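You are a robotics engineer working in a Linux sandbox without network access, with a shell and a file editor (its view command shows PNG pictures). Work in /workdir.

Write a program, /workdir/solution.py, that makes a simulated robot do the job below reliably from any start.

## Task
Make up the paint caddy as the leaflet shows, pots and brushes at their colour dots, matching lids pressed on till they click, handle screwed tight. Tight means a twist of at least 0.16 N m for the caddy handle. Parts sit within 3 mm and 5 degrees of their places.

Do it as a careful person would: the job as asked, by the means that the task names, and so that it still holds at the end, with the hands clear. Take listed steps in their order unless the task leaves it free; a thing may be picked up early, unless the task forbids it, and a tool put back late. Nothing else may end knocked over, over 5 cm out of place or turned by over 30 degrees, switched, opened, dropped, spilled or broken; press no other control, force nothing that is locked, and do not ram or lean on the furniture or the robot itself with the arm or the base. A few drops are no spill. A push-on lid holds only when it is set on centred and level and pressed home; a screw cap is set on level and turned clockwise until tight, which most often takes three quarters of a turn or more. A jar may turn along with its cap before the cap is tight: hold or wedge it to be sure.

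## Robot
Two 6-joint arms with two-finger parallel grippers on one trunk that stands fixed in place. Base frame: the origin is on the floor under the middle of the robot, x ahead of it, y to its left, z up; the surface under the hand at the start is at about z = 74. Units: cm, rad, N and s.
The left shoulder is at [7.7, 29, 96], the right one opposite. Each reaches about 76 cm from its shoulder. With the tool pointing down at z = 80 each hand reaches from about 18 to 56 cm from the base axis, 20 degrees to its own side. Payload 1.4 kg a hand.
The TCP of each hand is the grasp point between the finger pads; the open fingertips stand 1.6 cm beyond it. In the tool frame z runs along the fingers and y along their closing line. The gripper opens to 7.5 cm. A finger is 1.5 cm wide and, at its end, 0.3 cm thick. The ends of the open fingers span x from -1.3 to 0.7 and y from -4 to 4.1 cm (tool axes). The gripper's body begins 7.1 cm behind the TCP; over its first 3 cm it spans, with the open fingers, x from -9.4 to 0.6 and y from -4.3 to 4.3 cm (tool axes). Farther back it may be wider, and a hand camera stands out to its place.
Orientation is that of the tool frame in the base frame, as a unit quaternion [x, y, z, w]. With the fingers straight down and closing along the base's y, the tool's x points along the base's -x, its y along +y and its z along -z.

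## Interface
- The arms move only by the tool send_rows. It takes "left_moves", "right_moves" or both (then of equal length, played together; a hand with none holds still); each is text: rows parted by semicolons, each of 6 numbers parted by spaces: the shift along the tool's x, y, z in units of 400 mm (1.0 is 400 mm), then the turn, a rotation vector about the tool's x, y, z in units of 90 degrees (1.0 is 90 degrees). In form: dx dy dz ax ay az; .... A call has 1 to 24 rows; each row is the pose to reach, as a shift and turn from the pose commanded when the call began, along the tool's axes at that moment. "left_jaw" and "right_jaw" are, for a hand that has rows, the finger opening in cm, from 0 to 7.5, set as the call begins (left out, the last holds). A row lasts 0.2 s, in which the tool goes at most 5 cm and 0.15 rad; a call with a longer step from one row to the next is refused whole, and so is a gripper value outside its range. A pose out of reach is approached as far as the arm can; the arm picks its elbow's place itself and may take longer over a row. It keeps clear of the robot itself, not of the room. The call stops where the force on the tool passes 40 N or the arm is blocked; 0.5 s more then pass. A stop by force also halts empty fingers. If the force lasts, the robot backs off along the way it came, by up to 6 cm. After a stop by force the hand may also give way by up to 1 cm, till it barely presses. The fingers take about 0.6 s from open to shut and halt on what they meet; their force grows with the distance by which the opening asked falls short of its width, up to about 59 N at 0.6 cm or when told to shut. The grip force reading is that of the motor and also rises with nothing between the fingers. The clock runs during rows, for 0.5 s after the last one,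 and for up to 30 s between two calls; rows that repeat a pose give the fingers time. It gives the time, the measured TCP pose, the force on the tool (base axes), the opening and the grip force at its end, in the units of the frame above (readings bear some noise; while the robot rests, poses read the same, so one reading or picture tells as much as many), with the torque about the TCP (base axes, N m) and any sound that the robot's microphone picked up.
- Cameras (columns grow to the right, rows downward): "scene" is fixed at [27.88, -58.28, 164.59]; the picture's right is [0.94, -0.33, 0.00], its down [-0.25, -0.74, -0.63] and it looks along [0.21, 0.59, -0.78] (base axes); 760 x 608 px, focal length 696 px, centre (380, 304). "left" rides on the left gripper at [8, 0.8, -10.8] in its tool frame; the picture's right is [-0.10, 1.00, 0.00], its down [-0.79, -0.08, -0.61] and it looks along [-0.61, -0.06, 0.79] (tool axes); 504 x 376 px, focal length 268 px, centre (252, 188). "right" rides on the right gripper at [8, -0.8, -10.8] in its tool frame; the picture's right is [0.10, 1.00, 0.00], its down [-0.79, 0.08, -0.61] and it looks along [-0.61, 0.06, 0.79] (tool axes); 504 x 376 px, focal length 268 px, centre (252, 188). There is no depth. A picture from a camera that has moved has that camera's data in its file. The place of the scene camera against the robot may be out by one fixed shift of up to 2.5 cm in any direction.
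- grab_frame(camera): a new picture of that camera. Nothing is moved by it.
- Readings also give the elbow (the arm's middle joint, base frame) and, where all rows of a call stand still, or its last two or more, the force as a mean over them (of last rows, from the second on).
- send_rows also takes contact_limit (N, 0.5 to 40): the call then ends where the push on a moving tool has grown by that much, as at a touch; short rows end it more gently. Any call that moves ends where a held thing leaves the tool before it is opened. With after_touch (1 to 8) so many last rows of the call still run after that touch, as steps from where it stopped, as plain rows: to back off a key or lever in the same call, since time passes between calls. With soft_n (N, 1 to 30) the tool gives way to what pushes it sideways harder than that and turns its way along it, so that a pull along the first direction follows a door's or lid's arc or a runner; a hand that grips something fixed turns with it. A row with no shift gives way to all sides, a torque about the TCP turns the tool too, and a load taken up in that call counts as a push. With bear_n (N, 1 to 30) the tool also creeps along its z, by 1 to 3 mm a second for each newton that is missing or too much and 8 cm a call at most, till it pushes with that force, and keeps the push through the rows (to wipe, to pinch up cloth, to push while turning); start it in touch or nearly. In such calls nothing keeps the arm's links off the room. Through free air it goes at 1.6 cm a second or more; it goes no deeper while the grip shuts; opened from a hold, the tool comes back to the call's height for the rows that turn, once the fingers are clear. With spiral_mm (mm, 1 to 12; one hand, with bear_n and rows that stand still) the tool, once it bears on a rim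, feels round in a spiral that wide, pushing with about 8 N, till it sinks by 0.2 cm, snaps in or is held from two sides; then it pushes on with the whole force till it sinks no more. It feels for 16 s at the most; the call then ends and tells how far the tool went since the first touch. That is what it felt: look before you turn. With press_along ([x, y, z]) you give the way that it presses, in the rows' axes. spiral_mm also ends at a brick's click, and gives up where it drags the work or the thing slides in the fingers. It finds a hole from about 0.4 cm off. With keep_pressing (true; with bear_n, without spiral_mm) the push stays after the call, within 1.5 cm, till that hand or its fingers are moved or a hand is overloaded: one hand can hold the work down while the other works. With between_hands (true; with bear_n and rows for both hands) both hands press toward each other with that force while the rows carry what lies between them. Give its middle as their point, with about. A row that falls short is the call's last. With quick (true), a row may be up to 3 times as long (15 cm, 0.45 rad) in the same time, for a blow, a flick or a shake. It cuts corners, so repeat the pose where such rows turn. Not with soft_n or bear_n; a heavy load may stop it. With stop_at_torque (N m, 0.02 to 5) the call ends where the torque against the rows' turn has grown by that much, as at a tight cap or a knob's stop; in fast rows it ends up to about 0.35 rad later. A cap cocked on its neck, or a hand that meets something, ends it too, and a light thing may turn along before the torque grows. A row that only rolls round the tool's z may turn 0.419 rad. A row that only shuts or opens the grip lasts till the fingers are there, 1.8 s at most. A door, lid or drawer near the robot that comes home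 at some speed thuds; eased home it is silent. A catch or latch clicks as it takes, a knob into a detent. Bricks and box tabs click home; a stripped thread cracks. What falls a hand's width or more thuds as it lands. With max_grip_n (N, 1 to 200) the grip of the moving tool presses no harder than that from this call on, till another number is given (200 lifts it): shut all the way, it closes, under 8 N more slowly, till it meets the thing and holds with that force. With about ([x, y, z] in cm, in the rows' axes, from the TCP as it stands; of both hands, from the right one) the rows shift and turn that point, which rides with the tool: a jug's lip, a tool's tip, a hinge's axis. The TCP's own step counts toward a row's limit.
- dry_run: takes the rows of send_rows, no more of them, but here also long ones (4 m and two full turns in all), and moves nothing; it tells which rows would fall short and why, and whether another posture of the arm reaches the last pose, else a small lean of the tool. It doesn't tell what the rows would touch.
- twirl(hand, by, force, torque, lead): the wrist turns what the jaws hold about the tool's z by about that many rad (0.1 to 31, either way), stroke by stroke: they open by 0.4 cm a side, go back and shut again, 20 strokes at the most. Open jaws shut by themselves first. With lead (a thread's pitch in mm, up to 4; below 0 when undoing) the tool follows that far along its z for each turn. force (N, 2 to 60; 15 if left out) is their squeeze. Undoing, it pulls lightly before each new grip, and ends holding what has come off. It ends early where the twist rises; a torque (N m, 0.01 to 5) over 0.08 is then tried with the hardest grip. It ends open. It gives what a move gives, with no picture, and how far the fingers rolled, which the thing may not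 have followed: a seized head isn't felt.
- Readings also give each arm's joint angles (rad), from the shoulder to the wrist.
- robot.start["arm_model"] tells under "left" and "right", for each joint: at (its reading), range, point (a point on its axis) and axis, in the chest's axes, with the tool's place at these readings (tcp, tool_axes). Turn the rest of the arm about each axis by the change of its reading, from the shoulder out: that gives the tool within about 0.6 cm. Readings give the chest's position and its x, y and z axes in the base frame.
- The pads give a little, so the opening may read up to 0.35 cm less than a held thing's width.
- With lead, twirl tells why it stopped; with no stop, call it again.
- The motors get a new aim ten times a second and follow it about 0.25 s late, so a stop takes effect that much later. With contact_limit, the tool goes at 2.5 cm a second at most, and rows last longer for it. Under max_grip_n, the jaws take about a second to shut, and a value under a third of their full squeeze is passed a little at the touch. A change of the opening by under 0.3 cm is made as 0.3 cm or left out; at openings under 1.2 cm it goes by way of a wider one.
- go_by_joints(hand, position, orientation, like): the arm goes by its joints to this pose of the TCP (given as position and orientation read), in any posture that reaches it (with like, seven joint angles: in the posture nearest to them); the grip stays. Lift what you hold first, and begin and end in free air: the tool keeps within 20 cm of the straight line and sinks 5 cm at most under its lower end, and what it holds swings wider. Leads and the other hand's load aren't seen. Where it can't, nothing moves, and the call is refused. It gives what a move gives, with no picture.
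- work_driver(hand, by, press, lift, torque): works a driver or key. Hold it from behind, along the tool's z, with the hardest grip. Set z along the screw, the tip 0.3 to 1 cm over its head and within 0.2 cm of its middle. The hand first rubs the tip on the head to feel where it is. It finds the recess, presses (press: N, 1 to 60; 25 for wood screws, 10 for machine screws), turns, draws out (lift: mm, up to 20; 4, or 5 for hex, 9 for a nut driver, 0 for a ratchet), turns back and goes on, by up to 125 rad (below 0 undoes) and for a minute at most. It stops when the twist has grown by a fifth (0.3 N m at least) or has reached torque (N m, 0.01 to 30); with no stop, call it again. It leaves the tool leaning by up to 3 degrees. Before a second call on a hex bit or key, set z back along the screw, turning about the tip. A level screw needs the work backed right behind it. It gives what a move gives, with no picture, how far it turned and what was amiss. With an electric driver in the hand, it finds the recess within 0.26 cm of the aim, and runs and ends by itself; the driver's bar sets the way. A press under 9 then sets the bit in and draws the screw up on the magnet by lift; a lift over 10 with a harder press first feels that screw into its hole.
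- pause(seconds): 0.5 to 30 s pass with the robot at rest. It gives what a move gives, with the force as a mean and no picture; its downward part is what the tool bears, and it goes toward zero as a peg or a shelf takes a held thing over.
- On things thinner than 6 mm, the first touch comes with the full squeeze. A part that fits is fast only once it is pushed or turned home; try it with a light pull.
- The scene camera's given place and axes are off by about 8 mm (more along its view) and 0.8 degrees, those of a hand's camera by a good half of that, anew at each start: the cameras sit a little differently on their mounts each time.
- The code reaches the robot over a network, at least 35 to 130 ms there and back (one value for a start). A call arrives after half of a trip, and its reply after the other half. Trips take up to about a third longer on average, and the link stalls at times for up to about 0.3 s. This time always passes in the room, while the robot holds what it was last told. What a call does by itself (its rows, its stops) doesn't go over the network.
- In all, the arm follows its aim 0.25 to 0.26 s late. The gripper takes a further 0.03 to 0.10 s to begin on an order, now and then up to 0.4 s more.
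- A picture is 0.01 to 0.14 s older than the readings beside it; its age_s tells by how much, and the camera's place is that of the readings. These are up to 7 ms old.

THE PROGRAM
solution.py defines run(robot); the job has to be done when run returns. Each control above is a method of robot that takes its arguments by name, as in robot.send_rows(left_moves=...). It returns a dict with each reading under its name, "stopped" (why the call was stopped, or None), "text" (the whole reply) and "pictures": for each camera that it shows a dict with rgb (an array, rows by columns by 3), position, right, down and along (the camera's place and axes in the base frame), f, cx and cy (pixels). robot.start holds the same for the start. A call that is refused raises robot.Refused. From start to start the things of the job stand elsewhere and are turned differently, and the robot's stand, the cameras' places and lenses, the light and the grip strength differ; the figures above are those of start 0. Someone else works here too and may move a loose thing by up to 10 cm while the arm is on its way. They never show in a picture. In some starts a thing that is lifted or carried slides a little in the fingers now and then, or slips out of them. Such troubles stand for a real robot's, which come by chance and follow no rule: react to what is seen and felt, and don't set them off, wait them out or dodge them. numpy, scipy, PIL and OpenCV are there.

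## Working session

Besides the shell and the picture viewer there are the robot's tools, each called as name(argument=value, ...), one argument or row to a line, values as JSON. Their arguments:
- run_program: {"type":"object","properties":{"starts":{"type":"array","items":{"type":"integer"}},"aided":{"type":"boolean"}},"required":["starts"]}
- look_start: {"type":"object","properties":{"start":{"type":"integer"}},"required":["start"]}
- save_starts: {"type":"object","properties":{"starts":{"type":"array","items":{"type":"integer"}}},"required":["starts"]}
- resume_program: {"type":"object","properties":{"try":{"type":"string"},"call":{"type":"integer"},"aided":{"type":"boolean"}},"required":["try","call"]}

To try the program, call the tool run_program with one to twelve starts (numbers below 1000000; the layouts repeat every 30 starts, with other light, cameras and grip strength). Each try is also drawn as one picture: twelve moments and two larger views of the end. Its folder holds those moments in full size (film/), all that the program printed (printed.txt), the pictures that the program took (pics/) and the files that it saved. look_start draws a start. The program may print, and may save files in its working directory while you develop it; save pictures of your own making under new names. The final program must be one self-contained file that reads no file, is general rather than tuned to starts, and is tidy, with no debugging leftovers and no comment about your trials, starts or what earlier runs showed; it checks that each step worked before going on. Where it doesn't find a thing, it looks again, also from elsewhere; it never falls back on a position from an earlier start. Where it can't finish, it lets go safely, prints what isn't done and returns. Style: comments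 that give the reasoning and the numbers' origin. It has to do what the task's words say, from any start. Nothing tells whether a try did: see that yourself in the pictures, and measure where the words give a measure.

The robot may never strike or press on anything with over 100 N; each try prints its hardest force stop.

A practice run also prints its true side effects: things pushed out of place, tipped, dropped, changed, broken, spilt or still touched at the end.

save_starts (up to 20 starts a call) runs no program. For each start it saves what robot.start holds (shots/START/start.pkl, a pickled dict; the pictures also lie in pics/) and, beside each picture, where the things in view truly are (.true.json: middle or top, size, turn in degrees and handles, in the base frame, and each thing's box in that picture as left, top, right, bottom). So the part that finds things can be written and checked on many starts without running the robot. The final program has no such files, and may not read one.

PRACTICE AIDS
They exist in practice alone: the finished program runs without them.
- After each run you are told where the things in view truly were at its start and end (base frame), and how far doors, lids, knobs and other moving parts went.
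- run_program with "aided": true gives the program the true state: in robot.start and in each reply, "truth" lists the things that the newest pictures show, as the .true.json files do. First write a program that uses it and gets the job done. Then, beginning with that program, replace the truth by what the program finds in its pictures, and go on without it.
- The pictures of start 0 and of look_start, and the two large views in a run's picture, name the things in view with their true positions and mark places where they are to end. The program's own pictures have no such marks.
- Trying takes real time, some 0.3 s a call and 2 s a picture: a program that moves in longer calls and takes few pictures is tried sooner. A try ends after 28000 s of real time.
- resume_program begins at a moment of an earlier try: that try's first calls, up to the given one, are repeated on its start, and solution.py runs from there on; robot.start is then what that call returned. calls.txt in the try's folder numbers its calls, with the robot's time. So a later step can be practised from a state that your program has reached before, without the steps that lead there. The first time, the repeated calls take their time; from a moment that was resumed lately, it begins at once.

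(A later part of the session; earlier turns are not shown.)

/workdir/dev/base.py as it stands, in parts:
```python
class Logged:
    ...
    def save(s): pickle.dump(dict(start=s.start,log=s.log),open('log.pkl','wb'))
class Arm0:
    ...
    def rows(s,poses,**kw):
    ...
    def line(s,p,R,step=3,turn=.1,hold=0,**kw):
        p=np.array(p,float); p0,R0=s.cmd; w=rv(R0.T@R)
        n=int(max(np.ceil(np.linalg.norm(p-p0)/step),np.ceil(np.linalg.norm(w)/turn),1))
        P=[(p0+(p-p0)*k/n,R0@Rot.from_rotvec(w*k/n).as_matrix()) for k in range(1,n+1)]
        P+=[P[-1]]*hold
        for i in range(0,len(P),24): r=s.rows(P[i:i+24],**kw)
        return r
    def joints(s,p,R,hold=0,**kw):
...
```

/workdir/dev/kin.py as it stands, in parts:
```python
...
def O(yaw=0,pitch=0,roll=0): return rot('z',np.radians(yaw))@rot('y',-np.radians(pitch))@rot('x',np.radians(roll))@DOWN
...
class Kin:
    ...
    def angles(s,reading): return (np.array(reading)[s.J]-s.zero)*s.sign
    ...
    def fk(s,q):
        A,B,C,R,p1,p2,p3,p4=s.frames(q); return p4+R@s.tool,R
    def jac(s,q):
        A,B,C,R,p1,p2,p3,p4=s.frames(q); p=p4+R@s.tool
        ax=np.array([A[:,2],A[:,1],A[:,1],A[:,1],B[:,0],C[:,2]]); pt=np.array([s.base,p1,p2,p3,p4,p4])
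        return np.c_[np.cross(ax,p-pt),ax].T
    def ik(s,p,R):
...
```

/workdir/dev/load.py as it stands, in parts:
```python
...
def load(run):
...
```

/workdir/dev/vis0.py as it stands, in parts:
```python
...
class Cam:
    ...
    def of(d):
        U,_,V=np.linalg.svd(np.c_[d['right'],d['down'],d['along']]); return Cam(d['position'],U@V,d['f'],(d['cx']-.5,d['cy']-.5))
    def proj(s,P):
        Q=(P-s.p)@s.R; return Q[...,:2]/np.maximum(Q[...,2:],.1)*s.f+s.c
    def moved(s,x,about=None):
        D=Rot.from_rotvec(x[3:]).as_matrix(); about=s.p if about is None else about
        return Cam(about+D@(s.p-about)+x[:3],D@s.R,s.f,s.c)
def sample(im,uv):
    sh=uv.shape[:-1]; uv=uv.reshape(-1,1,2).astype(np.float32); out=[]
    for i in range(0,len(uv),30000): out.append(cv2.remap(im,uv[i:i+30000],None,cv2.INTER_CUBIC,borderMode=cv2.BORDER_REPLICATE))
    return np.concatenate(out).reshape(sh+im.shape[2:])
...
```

View /workdir/v/a.png

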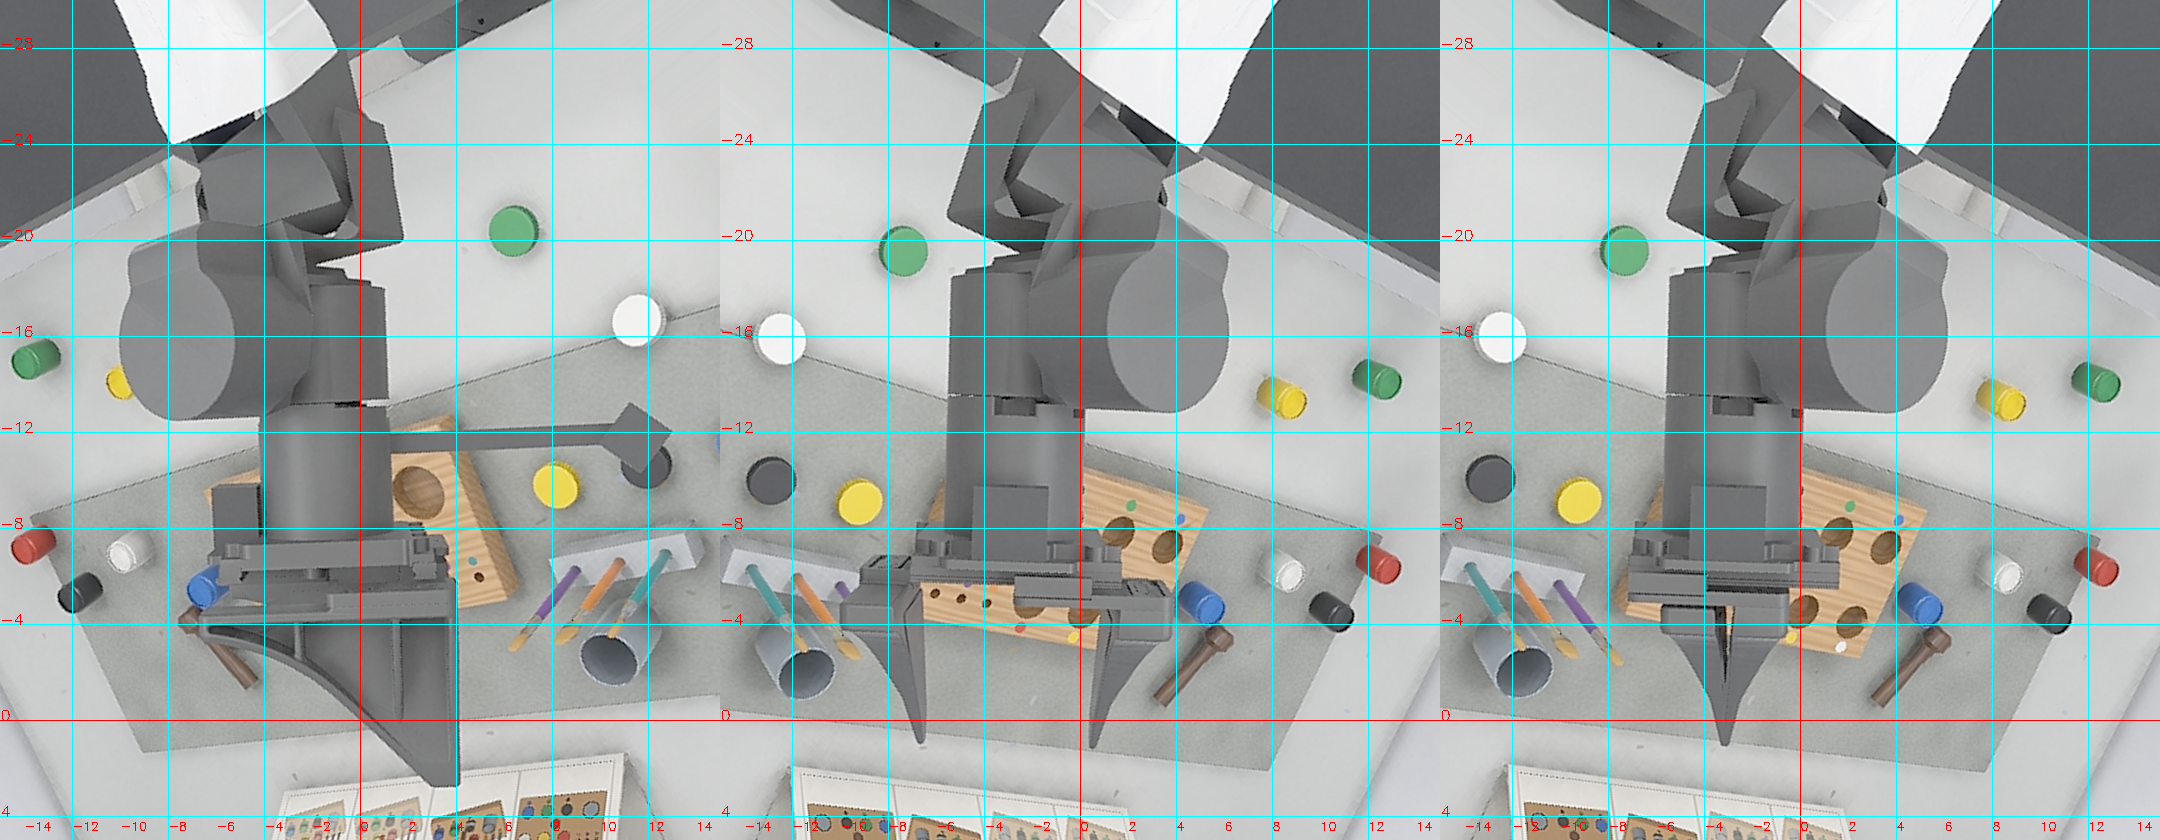

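View /workdir/v/b.png

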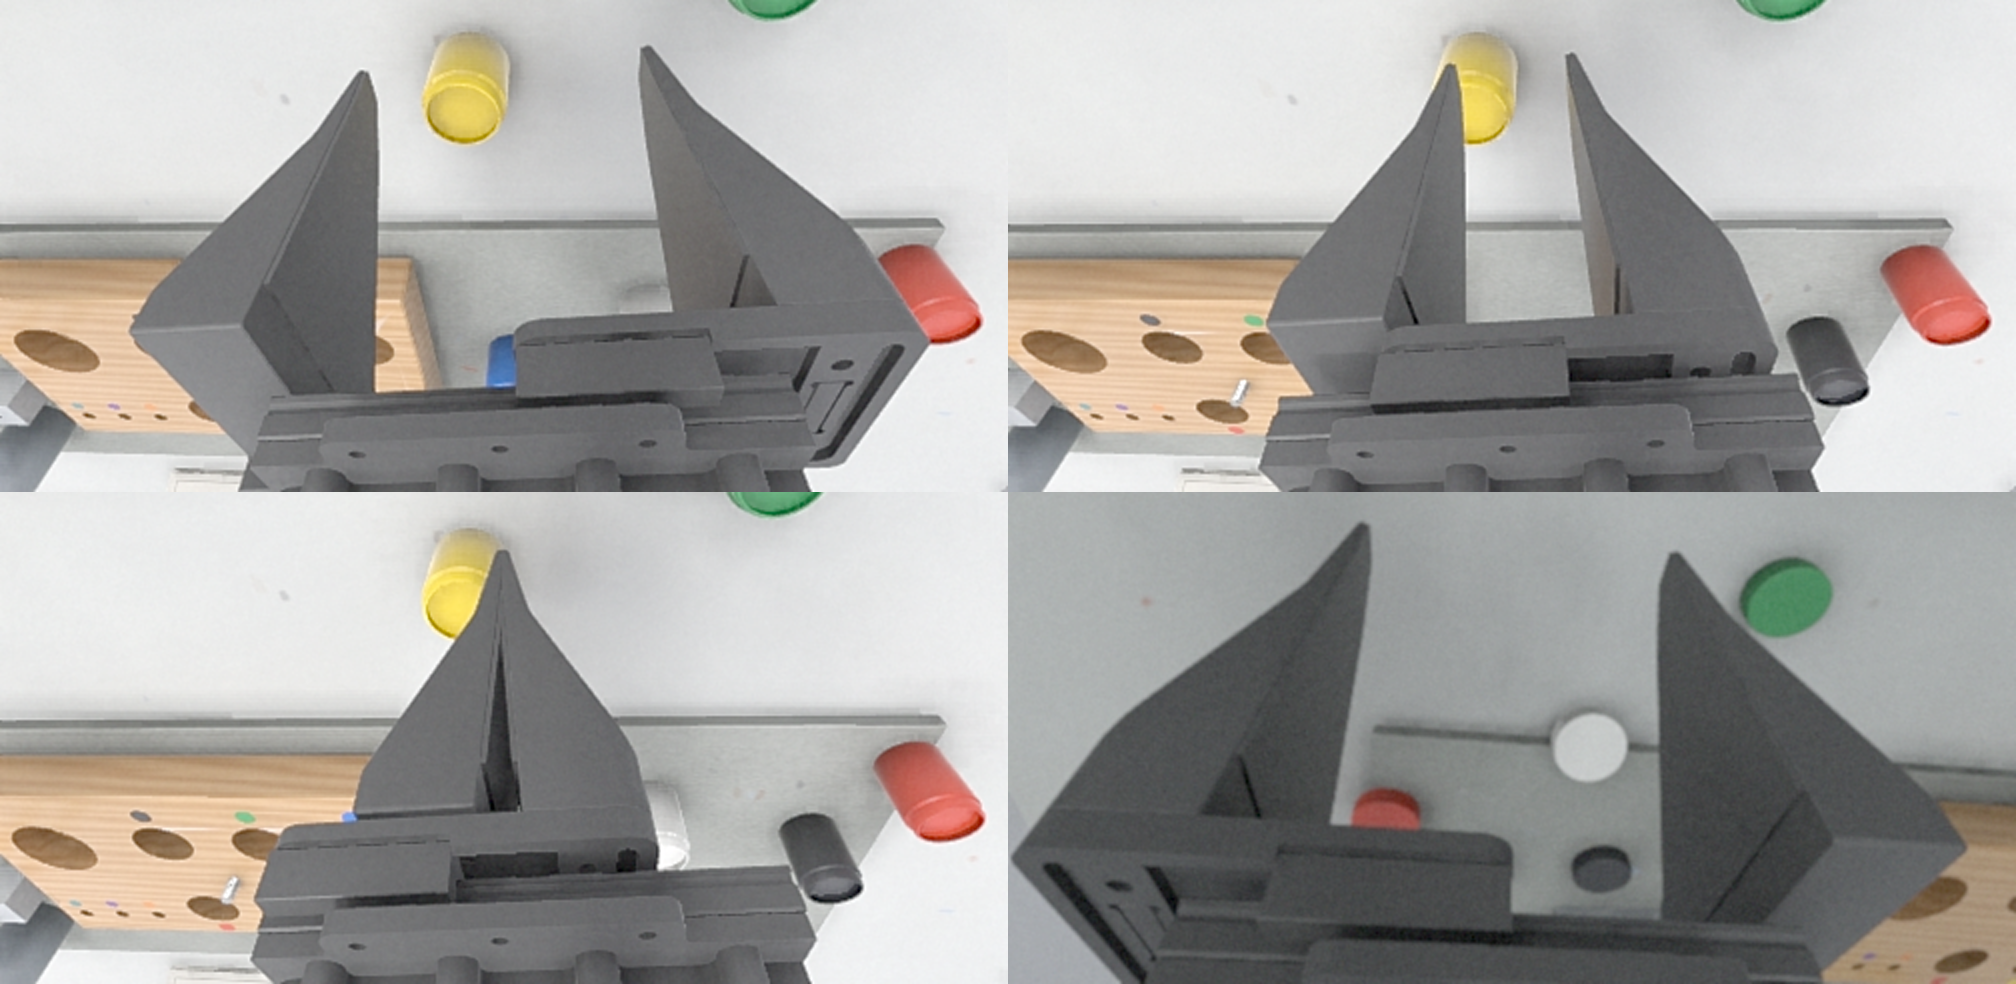

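```bash
cd /workdir; cat > dev/exp3.py <<'EOF'
def run(robot):
    robot=Logged(robot)
    try: main(robot)
    finally: robot.save()
def main(robot):
    A={h:Arm0(robot,h,robot.start['arm_model'][h]) for h in('left','right')}
    A['right'].joints([28,-45,97],O(0,10))
    a=A['left']; k=a.k
    a.joints([40,12,95],O(-20,20),jaw=0)
    a.joints([56,14,86],O(-20,30),hold=2)
    q0=k.ik(*a.cmd); amp=np.radians([1.2,2.8,2.4,2.6,1.8,1.8])
    ph=np.r_[np.arange(0,1,.05),np.arange(1,-1,-.05),np.arange(-1,1,.05)]
    for t in ph: a.rows([k.fk(q0+amp*t)])
    a.joints([54.5,19,83],O(-15,30),hold=2)
    for z in list(np.arange(82.5,74,-.5))+list(np.arange(74,83,1.)):
        r=a.line([54.5,19,z],O(-15,30),hold=2); print(z,a.p,a.f,r['left_mean force'],r['stopped'])
        if r['stopped']: break
    a.joints([54.5,19,83],O(-15,30),hold=2)
    r=a.line([54.5,19,76],O(-15,30),contact_limit=4,step=1); print(r['text'])
    r=robot.send_rows(left_moves='0 0 0 0 0 0;0 0 0 0 0 0'); print(r['left_position'],r['left_force'])
    r=robot.send_rows(left_moves=';'.join(['0 0 0 0 0 0']*10),bear_n=10,press_along=[.5,0,.866]); print(r['text'])
    r=robot.send_rows(left_moves='0 0 0 0 0 0;0 0 0 0 0 0'); print(r['left_position'],r['left_force'])
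    r=robot.send_rows(left_moves='-.05 0 -.0866 0 0 0;-.05 0 -.0866 0 0 0'); print(r['left_position'],r['left_force'])
    r=robot.go_by_joints(hand='left',position=[54.5,19,86],orientation=list(Rot.from_matrix(O(-15,30)).as_quat())); print(r['text'])
EOF
cat dev/kin.py dev/base.py dev/exp3.py > solution.py
```

```text
(no output)
```

run_program(
  starts=[0],
  aided=true,
)

```text
start 0: the program ran to its end; ended at 126 s after 137 calls; force stops 0; side effects: none; picture: runs/007_start0/film.png
truly, at the start (base frame, cm): white paint pot middle [50.2, 37.4, 77.0], turned -49.0 degrees; yellow paint pot middle [33.0, 27.7, 76.1], turned -119.0 degrees; red paint pot middle [46.6, 51.7, 77.0], turned 37.0 degrees; blue paint pot middle [55.9, 28.6, 77.0], turned -81.0 degrees; green paint pot middle [27.5, 39.2, 76.1], turned -1.0 degrees; black paint pot middle [53.5, 48.0, 77.0], turned 158.0 degrees; orange paintbrush middle [61.2, -16.0, 83.3], turned -90.0 degrees; purple paintbrush middle [61.2, -12.0, 83.3], turned -90.0 degrees; teal paintbrush middle [61.2, -20.0, 83.3], turned -90.0 degrees; rinse beaker middle [68.0, -13.8, 78.2], turned 75.0 degrees; white pot lid middle [42.9, -23.3, 75.2], turned -19.0 degrees; yellow pot lid middle [54.2, -12.0, 75.4], turned -90.0 degrees; red pot lid middle [49.8, -34.0, 75.4], turned -170.0 degrees; blue pot lid middle [54.2, -28.0, 75.4], turned -90.0 degrees; green pot lid middle [33.1, -15.9, 74.5], turned -22.0 degrees; black pot lid middle [54.2, -20.0, 75.4], turned -90.0 degrees
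truly, at the end (base frame, cm): white paint pot middle [50.2, 37.4, 77.0], turned -49.0 degrees; yellow paint pot middle [33.0, 27.7, 76.1], turned -119.0 degrees; red paint pot middle [46.6, 51.7, 77.0], turned 37.0 degrees; blue paint pot middle [55.9, 28.6, 77.0], turned -81.0 degrees; green paint pot middle [27.5, 39.2, 76.1], turned -1.0 degrees; black paint pot middle [53.5, 48.0, 77.0], turned 158.0 degrees; orange paintbrush middle [61.2, -16.0, 83.3], turned -90.0 degrees; purple paintbrush middle [61.2, -12.0, 83.3], turned -90.0 degrees; teal paintbrush middle [61.2, -20.0, 83.3], turned -90.0 degrees; rinse beaker middle [68.0, -13.8, 78.2], turned 75.0 degrees; white pot lid middle [42.9, -23.3, 75.2], turned -19.0 degrees; yellow pot lid middle [54.2, -12.0, 75.4], turned -90.0 degrees; red pot lid middle [49.8, -34.0, 75.4], turned -170.0 degrees; blue pot lid middle [54.2, -28.0, 75.4], turned -90.0 degrees; green pot lid middle [33.1, -15.9, 74.5], turned -22.0 degrees; black pot lid middle [54.2, -20.0, 75.4], turned -90.0 degrees
t: [0.02, 0.0, 0.01]
left_finger_gap: 0.0
left_gripper_force: 45.2
left_joint angles: [0.223, 0.723, 0.0, 1.606, 0.264, 1.536, -0.047]
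left_elbow: [25.0, 25.7, 115.81]
right_position: [27.62, -44.93, 96.84]
right_orientation: [-0.003, 0.997, 0.001, 0.076]
right_force: [-0.2, -0.4, -0.6]
right_moment: [0.01, -0.01, -0.02]
right_finger_gap: 7.49
right_gripper_force: 0.0
right_joint angles: [-0.567, -0.012, 0.0, 1.866, 1.161, 1.487, -0.567]
right_elbow: [7.4, -30.9, 122.41]
left joints allow a turn about the tool's z of: [2.094, -2.094]
chest position: [-0.0, -0.01, 96.0]
chest axes: [[1.0, 0.0, 0.0001], [0.0, 1.0, 0.0], [-0.0001, 0.0, 1.0]]
stopped in row 6 (left hand): the force on the tool changed by as much as was asked; the commanded pose now lies on the row's line, as far along as the tool got
[54.81, 18.51, 80.53] [0.0, -0.3, 0.4]
clock: 123.3
left_position: [55.71, 18.28, 80.29]
left_orientation: [0.135, 0.948, -0.042, 0.286]
left_force: [-3.2, 1.2, 10.7]
left_mean force: [-1.32, 0.36, 5.6]
left_moment: [0.05, 0.22, 0.06]
left_finger_gap: 0.0
left_gripper_force: 45.1
left_joint angles: [0.223, 0.737, 0.0, 1.607, 0.211, 1.536, -0.047]
left_elbow: [25.2, 25.58, 115.6]
right_position: [27.62, -44.93, 96.84]
right_orientation: [-0.003, 0.997, 0.001, 0.076]
right_force: [-0.6, 0.5, -0.5]
right_mean force: [-0.05, 0.17, -0.1]
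right_moment: [-0.03, 0.03, 0.01]
right_finger_gap: 7.49
right_gripper_force: 0.1
right_joint angles: [-0.567, -0.012, 0.0, 1.866, 1.161, 1.487, -0.567]
right_elbow: [7.4, -30.9, 122.41]
left joints allow a turn about the tool's z of: [2.094, -2.094]
chest position: [-0.02, -0.01, 96.0]
chest axes: [[1.0, 0.0, 0.0002], [0.0, 1.0, 0.0], [-0.0002, 0.0, 1.0]]
[55.83, 18.28, 80.29] [-3.7, 0.8, 10.2]
[55.82, 18.3, 80.61] [0.1, -0.7, -1.3]
clock: 126.1
left_position: [54.65, 18.65, 84.35]
left_orientation: [0.134, 0.956, -0.039, 0.257]
left_force: [0.7, 0.4, -2.2]
left_moment: [-0.02, -0.06, -0.08]
left_finger_gap: 0.0
left_gripper_force: 45.5
left_joint angles: [0.222, 0.667, 0.0, 1.527, 0.422, 1.536, -0.047]
left_elbow: [23.9, 26.01, 116.79]
right_position: [27.62, -44.94, 96.85]
right_orientation: [-0.003, 0.997, 0.001, 0.076]
right_force: [-0.3, -0.2, 0.7]
right_moment: [0.0, -0.03, 0.01]
right_finger_gap: 7.49
right_gripper_force: 0.0
right_joint angles: [-0.567, -0.012, 0.0, 1.866, 1.161, 1.487, -0.567]
right_elbow: [7.4, -30.9, 122.41]
chest position: [-0.0, -0.01, 96.0]
chest axes: [[1.0, 0.0, 0.0], [0.0, 1.0, 0.0], [0.0, 0.0, 1.0]]
```

```bash
cd /workdir/dev; grep -v "^right\|^chest\|elbow\|moment\|finger_gap\|gripper_f" ../runs/007*/printed.txt; python3 -c "
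from kin import *; from load import *
np.set_printoptions(precision=2,suppress=True,linewidth=220)
L=load('007_'); k=Kin(L['start']['arm_model']['left'])
import cv2
im=np.full((600,1800,3),255,np.uint8); C=[];Q=[]
for e in L['log'][3:103]:
    r=e['r']; Q.append(np.degrees(k.angles(r['left_joint angles']))); C.append(np.degrees(k.ik(*e['note']['cmd'])))
C=np.array(C);Q=np.array(Q); m=C[0].copy()
for j in range(6):
    pts=np.c_[(C[:,j]-m[j])*95+300+600*(j%3),150+300*(j//3)-(Q[:,j]-m[j])*80].astype(int)
    cv2.polylines(im,[pts],False,(0,0,0))
    for p in pts: cv2.circle(im,tuple(map(int,p)),2,(0,0,255),-1)
    for d in range(-3,4): cv2.line(im,(300+600*(j%3)+95*d,300*(j//3)+145),(300+600*(j%3)+95*d,300*(j//3)+155),(255,0,0))
    for d in range(-1,2): cv2.line(im,(295+600*(j%3),300*(j//3)+150+80*d),(305+600*(j%3),300*(j//3)+150+80*d),(255,0,0))
cv2.imwrite('../v/a.png',im)
"
```

```text
82.5 [54.01 18.67 81.43] [ 7.1 -1.6 -0.9] [7.13, -1.79, -0.62] None
82.0 [54.22 18.62 81.48] [ 5.3 -1.  -0.5] [6.05, -1.83, -0.24] None
81.5 [54.23 18.66 81.23] [ 5.2 -2.1  0.2] [5.51, -1.43, -0.2] None
81.0 [54.33 18.6  81.09] [ 5.4 -1.2  1.2] [4.31, -1.35, 0.59] None
80.5 [54.48 18.58 81.02] [ 3.2 -0.6  1.3] [3.5, -1.14, 1.13] None
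80.0 [54.67 18.54 80.98] [ 2.4 -1.3  2.6] [2.38, -0.71, 1.83] None
79.5 [54.84 18.53 80.9 ] [ 0.7 -0.3  2.9] [1.51, -0.41, 2.32] None
79.0 [54.93 18.51 80.55] [-0.2 -0.5  3.1] [0.45, -0.35, 2.68] None
78.5 [54.95 18.49 80.4 ] [ 0.5 -1.2  6.4] [0.16, -0.44, 5.44] None
78.0 [54.96 18.51 80.36] [-1.2 -0.2  7.8] [-1.27, -0.25, 7.95] None
77.5 [55.2  18.45 80.33] [-2.2 -0.2  8.1] [-1.88, -0.07, 8.17] None
77.0 [55.39 18.4  80.31] [-2.8  0.3 10.1] [-1.96, 0.19, 9.55] None
76.5 [55.56 18.39 80.24] [-3.3  0.5 11.4] [-3.69, 0.44, 11.51] None
76.0 [55.78 18.34 80.25] [-3.3  0.1 12.3] [-4.11, 0.45, 12.75] None
75.5 [56.02 18.28 80.2 ] [-4.4  0.9 15.4] [-5.48, 0.97, 15.06] None
75.0 [56.29 18.21 80.17] [-5.4  0.2 16.9] [-6.73, 1.2, 16.76] None
74.5 [56.61 18.14 80.16] [-7.7  1.4 18.9] [-6.71, 1.17, 17.95] None
74.0 [56.94 18.07 80.13] [-7.9  1.4 19.1] [-8.26, 1.26, 19.61] None
75.0 [56.97 18.06 80.19] [-5.7  1.3 15.7] [-5.62, 1.13, 16.72] None
76.0 [56.96 18.07 80.26] [-5.5  0.1 12.5] [-5.13, 0.53, 13.85] None
77.0 [56.98 18.07 80.36] [-3.9  0.6 10.7] [-3.57, 0.31, 9.74] None
78.0 [56.93 18.08 80.44] [-0.8 -0.3  4.9] [-1.26, -0.5, 5.93] None
79.0 [56.95 18.07 80.53] [ 3.1 -0.7  0.4] [1.79, -1.01, 1.79] None
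80.0 [56.4  18.17 80.6 ] [ 2.1  0.1 -0.6] [2.51, -0.87, -0.43] None
81.0 [55.48 18.42 80.6 ] [ 1.4 -0.6 -2.9] [2.04, -0.42, -1.37] None
82.0 [54.49 18.68 80.64] [ 0.2 -0.6 -3.4] [0.7, -0.32, -3.0] None
["stopped in row 6 (left hand): the force on the tool changed by as much as was asked; the commanded pose now lies on the row's line, as far along as the tool got"]
clock: 119.7
left_position: [54.8, 18.51, 80.52]
left_orientation: [0.135, 0.953, -0.041, 0.268]
left_force: [-1.1, -1.0, 1.5]
left_joint angles: [0.223, 0.723, 0.0, 1.606, 0.264, 1.536, -0.047]
left joints allow a turn about the tool's z of: [2.094, -2.094]
stopped in row 6 (left hand): the force on the tool changed by as much as was asked; the commanded pose now lies on the row's line, as far along as the tool got
[54.81, 18.51, 80.53] [0.0, -0.3, 0.4]
clock: 123.3
left_position: [55.71, 18.28, 80.29]
left_orientation: [0.135, 0.948, -0.042, 0.286]
left_force: [-3.2, 1.2, 10.7]
left_mean force: [-1.32, 0.36, 5.6]
left_joint angles: [0.223, 0.737, 0.0, 1.607, 0.211, 1.536, -0.047]
left joints allow a turn about the tool's z of: [2.094, -2.094]
[55.83, 18.28, 80.29] [-3.7, 0.8, 10.2]
[55.82, 18.3, 80.61] [0.1, -0.7, -1.3]
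clock: 126.1
left_position: [54.65, 18.65, 84.35]
left_orientation: [0.134, 0.956, -0.039, 0.257]
left_force: [0.7, 0.4, -2.2]
left_joint angles: [0.222, 0.667, 0.0, 1.527, 0.422, 1.536, -0.047]
```

View /workdir/v/a.png

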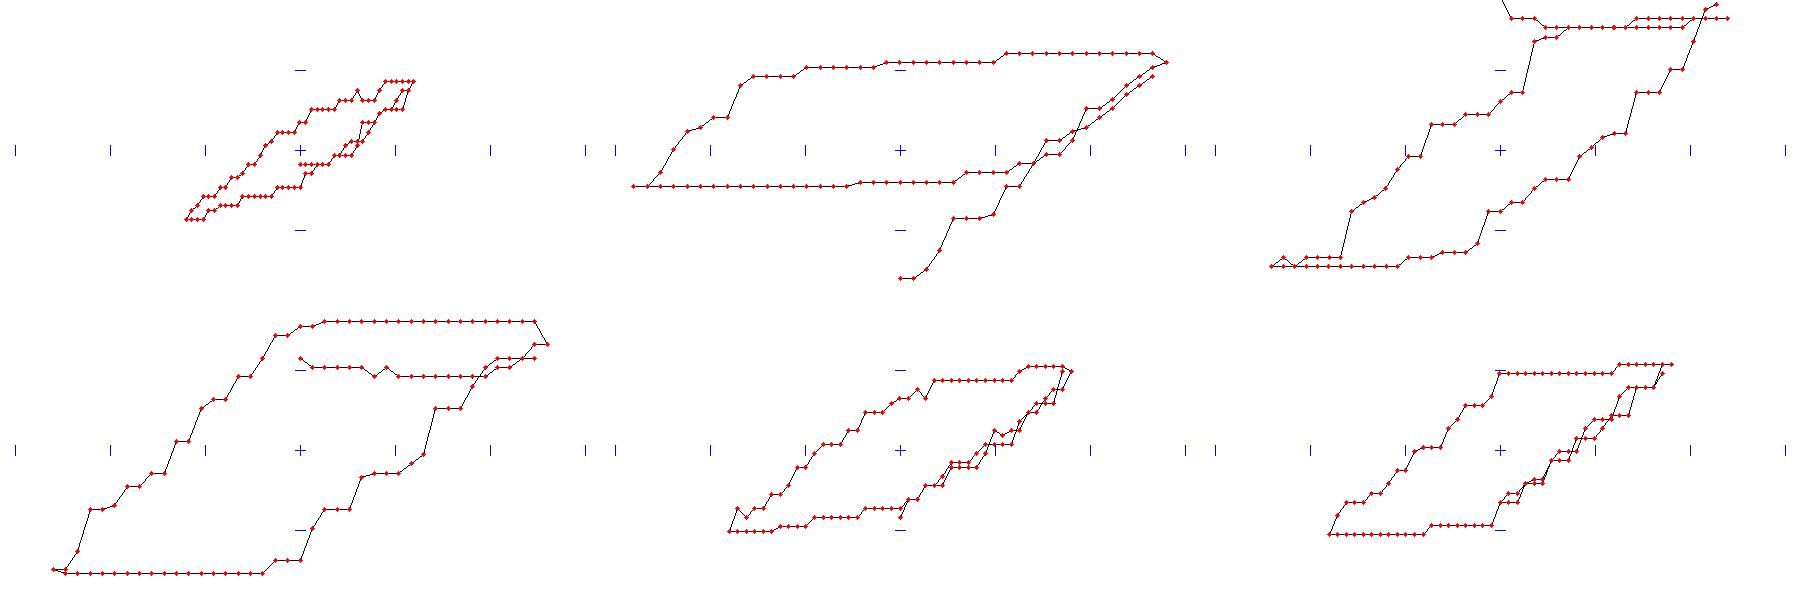

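```bash
cd /workdir/dev; cat > t5.py <<'EOF'
from kin import *; from load import *
from scipy.optimize import least_squares
np.set_printoptions(precision=2,suppress=True,linewidth=220)
D=[]
for run,n in(('007_',131),('005_start0',999),('005_start2',999)):
    L=load(run); K={h:Kin(L['start']['arm_model'][h]) for h in('left','right')}; prev={}
    for i,e in enumerate(L['log'][:n]):
        if e['call']!='send_rows' or not e['note']: continue
        h=e['note']['h']; k=K[h]; r=e['r']; q=k.angles(r[h+'_joint angles']); qc=k.ik(*e['note']['cmd'])
        J=k.jac(q); J[:3]/=100
        D.append(dict(run=run,i=i,h=h,q=q,dq=qc-q,J=J,w=np.r_[r[h+'_force'],r[h+'_moment']],step=qc-k.ik(*e['note']['frm'])))
for d in D[104:130:2]: print(np.degrees(d['dq']),d['w'],d['J'].T@d['w'])
def pred(x,d):
    tau=-x[:6]*d['dq']; S=np.diag([1,1,1,x[6],x[6],x[6]]); Wt=np.diag([1,1,1,x[8],x[8],x[8]]); A=Wt@d['J'].T@S
    return S@np.linalg.solve(A.T@A+x[7]**2*np.eye(6),A.T@Wt@tau)
r=least_squares(lambda x:np.concatenate([(pred(x,d)-d['w'])*[1,1,1,20,20,20] for d in D[::2]]),[80,80,80,10,10,10,.3,.03,1],loss='soft_l1')
print(r.x,r.x[7]*100,np.array([pred(r.x,d)-d['w'] for d in D]).std(0))
# dead band after long moves
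for run in('005_start0','005_start2'):
  for h in('left','right'):
    DD=[d for d in D if d['run']==run and d['h']==h]; dq=np.degrees([d['dq'] for d in DD]); st=np.degrees([d['step'] for d in DD])
    print(run,h,'+',np.array([np.median(dq[st[:,j]>5,j]) for j in range(6)]),'-',np.array([np.median(dq[st[:,j]<-5,j]) for j in range(6)]),'sd',np.array([np.std(dq[st[:,j]>5,j]) for j in range(6)]))
EOF
python3 t5.py
```

```text
[ 0.34 -1.58  0.77 -1.17 -0.77 -0.8 ] [ 7.1  -1.6  -0.9   0.01  0.11 -0.09] [-0.05 -0.52 -2.13 -1.52  0.04  0.09]
[ 0.34 -0.64  0.88 -1.3  -0.65 -0.8 ] [ 5.2  -2.1   0.2   0.03  0.11 -0.07] [-0.49 -0.8  -1.87 -1.18  0.17  0.04]
[ 0.34  0.29  0.78 -1.23 -0.65 -0.8 ] [ 3.2  -0.6   1.3   0.01  0.09 -0.11] [-0.04 -1.02 -1.44 -0.77  0.04  0.1 ]
[ 0.23  1.29  0.88 -1.17 -0.65 -0.8 ] [ 0.7  -0.3   2.9  -0.02  0.11 -0.07] [-0.14 -1.41 -1.05 -0.32  0.1   0.03]
[ 0.23  1.88  1.01 -1.55 -0.65 -0.8 ] [ 0.5  -1.2   6.4   0.09  0.17 -0.07] [-0.6  -3.02 -2.04 -0.55  0.19  0.03]
[ 0.23  2.98  1.34 -2.29 -0.65 -0.69] [-2.2  -0.2   8.1  -0.03  0.18 -0.07] [-0.42 -3.44 -1.59 -0.08  0.24 -0.02]
[ 0.23  3.95  1.63 -2.64 -0.65 -0.69] [-3.3   0.5  11.4   0.07  0.2  -0.04] [-0.17 -4.85 -2.17 -0.11  0.08  0.02]
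[ 0.23  4.93  1.78 -2.67 -0.65 -0.69] [-4.4   0.9  15.4   0.07  0.25 -0.09] [-0.15 -6.63 -3.01 -0.24  0.11  0.06]
[ 0.23  5.94  1.96 -2.32 -0.65 -0.57] [-7.7   1.4  18.9   0.06  0.29 -0.05] [-0.25 -7.92 -3.01  0.06  0.16 -0.01]
[ 0.23  5.03  1.88 -0.47 -0.65 -0.57] [-5.7   1.3  15.7   0.06  0.22 -0.06] [-0.08 -6.76 -2.8  -0.17  0.08  0.03]
[ 0.23  2.63  1.35  2.46 -0.65 -0.57] [-3.9   0.6  10.7   0.01 -0.07 -0.03] [-0.19 -4.84 -2.15 -0.35  0.08  0.02]
[ 0.23  0.37  0.59  5.48 -0.65 -0.57] [ 3.1  -0.7   0.4  -0.02 -0.18 -0.01] [ 0.   -0.87 -1.42 -0.92 -0.02  0.03]
[ 0.23 -0.87 -0.59  4.23 -0.65 -0.57] [ 1.4  -0.6  -2.9  -0.04  0.01 -0.09] [-0.22  1.19  0.38 -0.07  0.12  0.05]
[ 16.05  49.4  207.47  30.91  33.92  34.33  -0.1    0.21  -0.89] 21.3514414547289 [3.76 1.91 1.91 0.04 0.07 0.03]
005_start0 left + [0.2  1.51 0.93 1.3  0.98 0.86] - [-0.22 -1.75 -1.31 -1.56 -1.03 -1.  ] sd [0.21 0.29 0.29 0.38 0.14 0.25]
005_start0 right + [-0.04  1.41  1.16  1.36  0.92  0.88] - [-0.09 -2.06 -0.85 -1.63 -1.   -0.91] sd [0.15 0.4  0.37 0.44 0.12 0.13]
005_start2 left + [0.17 1.44 1.07 1.03 1.2  0.95] - [-0.23 -1.8  -1.38 -1.18 -1.32 -0.93] sd [0.16 0.31 0.36 0.95 0.17 0.28]
005_start2 right + [0.14 1.48 0.8  1.2  1.23 1.08] - [-0.23 -2.05 -1.2  -1.12 -1.31 -1.  ] sd [0.2  0.24 0.3  0.26 0.16 0.52]
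```

```bash
cd /workdir/dev; cat > t6.py <<'EOF'
from vis0 import *
np.set_printoptions(precision=3,suppress=True,linewidth=220)
D=[]
def lin(im): return ((im/255.)**GAM*255).astype(np.float32)
GAM=float(__import__('sys').argv[1])
for st in range(40):
    s=pickle.load(open(f'../shots/{st}/start.pkl','rb'))
    for h in('left','right'):
        k=Kin(s['arm_model'][h]); c=Cam.of(s['pictures'][h]); R=Rot.from_quat(s[h+'_orientation']).as_matrix(); p=np.array(s[h+'_position'])
        D.append(dict(h=h,c=Cam(R.T@(c.p-p),R.T@c.R,c.f,c.c),ims=[(lin(s['pictures'][h]['rgb']),s[h+'_finger_gap'])]))
for h in('left','right'):
    P=np.array([d['c'].p for d in D if d['h']==h]); Rs=Rot.from_matrix([d['c'].R for d in D if d['h']==h])
    print(h,P.mean(0),P.std(0),Rs.mean().as_matrix().T.round(4),np.degrees((Rs*Rs.mean().inv()).as_rotvec().std(0)))
L=load('006_'); 
for e in L['log'][18:]:
    if e['call']!='grab_frame': last=e; continue
    h=e['kw']['camera']
    if h!='scene': D[h=='right']['ims'].append((lin(img(e)),last['r'][h+'_finger_gap']))
g=np.array([.25,.7,.7,2.3,0,0,0,0,1.6])
def model(g,gap):
    P=[];T=[]
    for s in(-1,1):
        segs=[((.7,g[0],1.6),(.7,g[1],-.4),1,.15,.85,14),((.7,g[2],-.4),(.7,g[3],-3),1,.12,.8,16),((-.3,g[4],1.6),(-1.3,g[5],.55),-1,.25,.9,8),((-1.3,g[6],.55),(-3.1,g[7],-1.3),-1,.1,.9,12),((-.3,0,g[8]),(-.3,.25,g[8]),1,.45,.55,3)]
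        for a,b,o,t0,t1,n in segs:
            a=np.array(a);b=np.array(b);t=np.linspace(t0,t1,n)[:,None]; Q=a+(b-a)*t; Q[:,1]=s*(Q[:,1]+gap/2); d=(b-a)*[1,s,1]
            P.append(Q); T.append(np.tile(d*o*s*(-1 if n==3 else 1)*(-1 if n==3 else 1),(n,1)))
    return np.vstack(P),np.vstack(T)
def meas(im,c,P,T,w):
    uv=c.proj(P); t=c.proj(P+.001*T)-uv; n=np.c_[t[:,1],-t[:,0]]; n/=np.linalg.norm(n,axis=1)[:,None]
    s=np.arange(-w-1,w+1.01,.5); prof=sample(im,uv[:,None]+s[None,:,None]*n[:,None]).mean(2)
    g=prof[:,2:]-prof[:,:-2]; s=s[1:-1]; k=g[:,1:-1].argmax(1)+1; i=np.arange(len(k))
    a,b,c_=g[i,k-1],g[i,k],g[i,k+1]; off=s[k]+.5*np.clip(.5*(a-c_)/(a-2*b+c_-1e-9),-1,1)
    return b>6,uv+off[:,None]*n,n
for d in D: d['x']=np.zeros(6)
sig=np.r_[[.35]*3,[np.radians(.35)]*3]
for it,w in enumerate((22,16,10,6,4,3,2,2,2)):
    H=0;B=0;S=[];rr=[]
    for d in D:
        Jc=[];Jg=[];r=[]
        for im,gap in d['ims']:
            c=d['c'].moved(d['x']); P,T=model(g,gap); ok,q,n=meas(im,c,P,T,w)
            if gap<2.5: ok&=np.tile(np.arange(53)<30,2)
            f=lambda x,g: np.sum((d['c'].moved(x).proj(model(g,gap)[0])-q)*n,1)[ok]
            r0=f(d['x'],g); r.append(r0); Jc.append(np.array([(f(d['x']+e*1e-4,g)-r0)/1e-4 for e in np.eye(6)]).T); Jg.append(np.array([(f(d['x'],g+e*1e-4)-r0)/1e-4 for e in np.eye(len(g))]).T)
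        r=np.concatenate(r); rr.append(r); wt=2/np.sqrt(1+(r/(w/4))**2)/(w/2)
        Jc=np.vstack([np.vstack(Jc)*wt[:,None],np.diag(1/sig)]); Jg=np.vstack([np.vstack(Jg)*wt[:,None],np.zeros((6,len(g)))]); r=np.r_[r*wt,d['x']/sig]
        Pi=np.linalg.pinv(Jc); Jr=Jg-Jc@(Pi@Jg); H=H+Jr.T@Jr; B=B+Jr.T@r; S.append((Pi,Jg,r))
    x=-np.linalg.solve(H+np.eye(len(g)),B) if it>1 else 0*g
    g+=x
    for d,(Pi,Jg,r) in zip(D,S): d['x']-=Pi@(r+Jg@x)
print(g,np.median(np.abs(np.concatenate(rr))))
X=np.array([d['x'] for d in D])*np.r_[1,1,1,57.3,57.3,57.3]; print(X.mean(0),X.std(0)); print(X[:2],X[4:6]); print(np.sort([np.median(np.abs(r)) for r in rr])[-8:])
out=[]
for d in (D[0],D[1],D[9],D[33]):
    im,gap=d['ims'][0]; im=cv2.resize((255*(im/255)**(.7/GAM)).astype(np.uint8)[130:300,100:400],None,fx=3,fy=3,interpolation=cv2.INTER_CUBIC)
    for u in (d['c'].moved(d['x']).proj(model(g,gap)[0])+.5-[100,130])*3: cv2.circle(im,tuple(u.astype(int)),1,(255,0,0),-1)
    out.append(im)
cv2.imwrite('../v/a.png',np.vstack([np.hstack(out[:2]),np.hstack(out[2:])])[...,::-1])
EOF
python3 t6.py 2.2 | tail -9; python3 t6.py 1
```

```text
right [  7.97   -0.78  -10.778] [0.078 0.053 0.069] [[ 0.098  0.995 -0.   ]
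 [-0.787  0.077 -0.612]
 [-0.609  0.06   0.791]] [0.065 0.068 0.065]
[ 0.247  0.601  0.477  1.468 -0.021 -0.011 -0.028  0.101  2.137] 0.1274718642234871
[ 0.043 -0.001  0.06   0.013  0.042  0.015] [0.391 0.241 0.495 0.225 0.21  0.193]
[[ 0.381  0.02  -0.103  0.216 -0.155  0.209]
 [-0.739 -0.253  0.674  0.018  0.433 -0.308]] [[-0.053 -0.471  0.179  0.201  0.112  0.054]
 [ 0.26  -0.331 -0.137  0.008 -0.146  0.122]]
[0.148 0.153 0.153 0.175 0.184 0.203 0.222 0.495]
left [  7.977   0.777 -10.847] [0.05  0.05  0.036] [[-0.098  0.995  0.   ]
 [-0.787 -0.077 -0.612]
 [-0.609 -0.06   0.791]] [0.075 0.062 0.069]
right [  7.97   -0.78  -10.778] [0.078 0.053 0.069] [[ 0.098  0.995 -0.   ]
 [-0.787  0.077 -0.612]
 [-0.609  0.06   0.791]] [0.065 0.068 0.065]
[ 0.244  0.601  0.475  1.477 -0.012 -0.003 -0.019  0.113  2.098] 0.12436039745807505
[ 0.054 -0.008  0.068  0.005  0.047 -0.01 ] [0.394 0.239 0.497 0.232 0.24  0.174]
[[ 0.404  0.021 -0.098  0.202 -0.203  0.222]
 [-0.785 -0.252  0.703  0.025  0.753 -0.315]] [[-0.031 -0.49   0.164  0.187  0.066 -0.026]
 [ 0.269 -0.329 -0.077  0.001 -0.164  0.154]]
[0.151 0.156 0.159 0.159 0.185 0.197 0.211 0.293]
```

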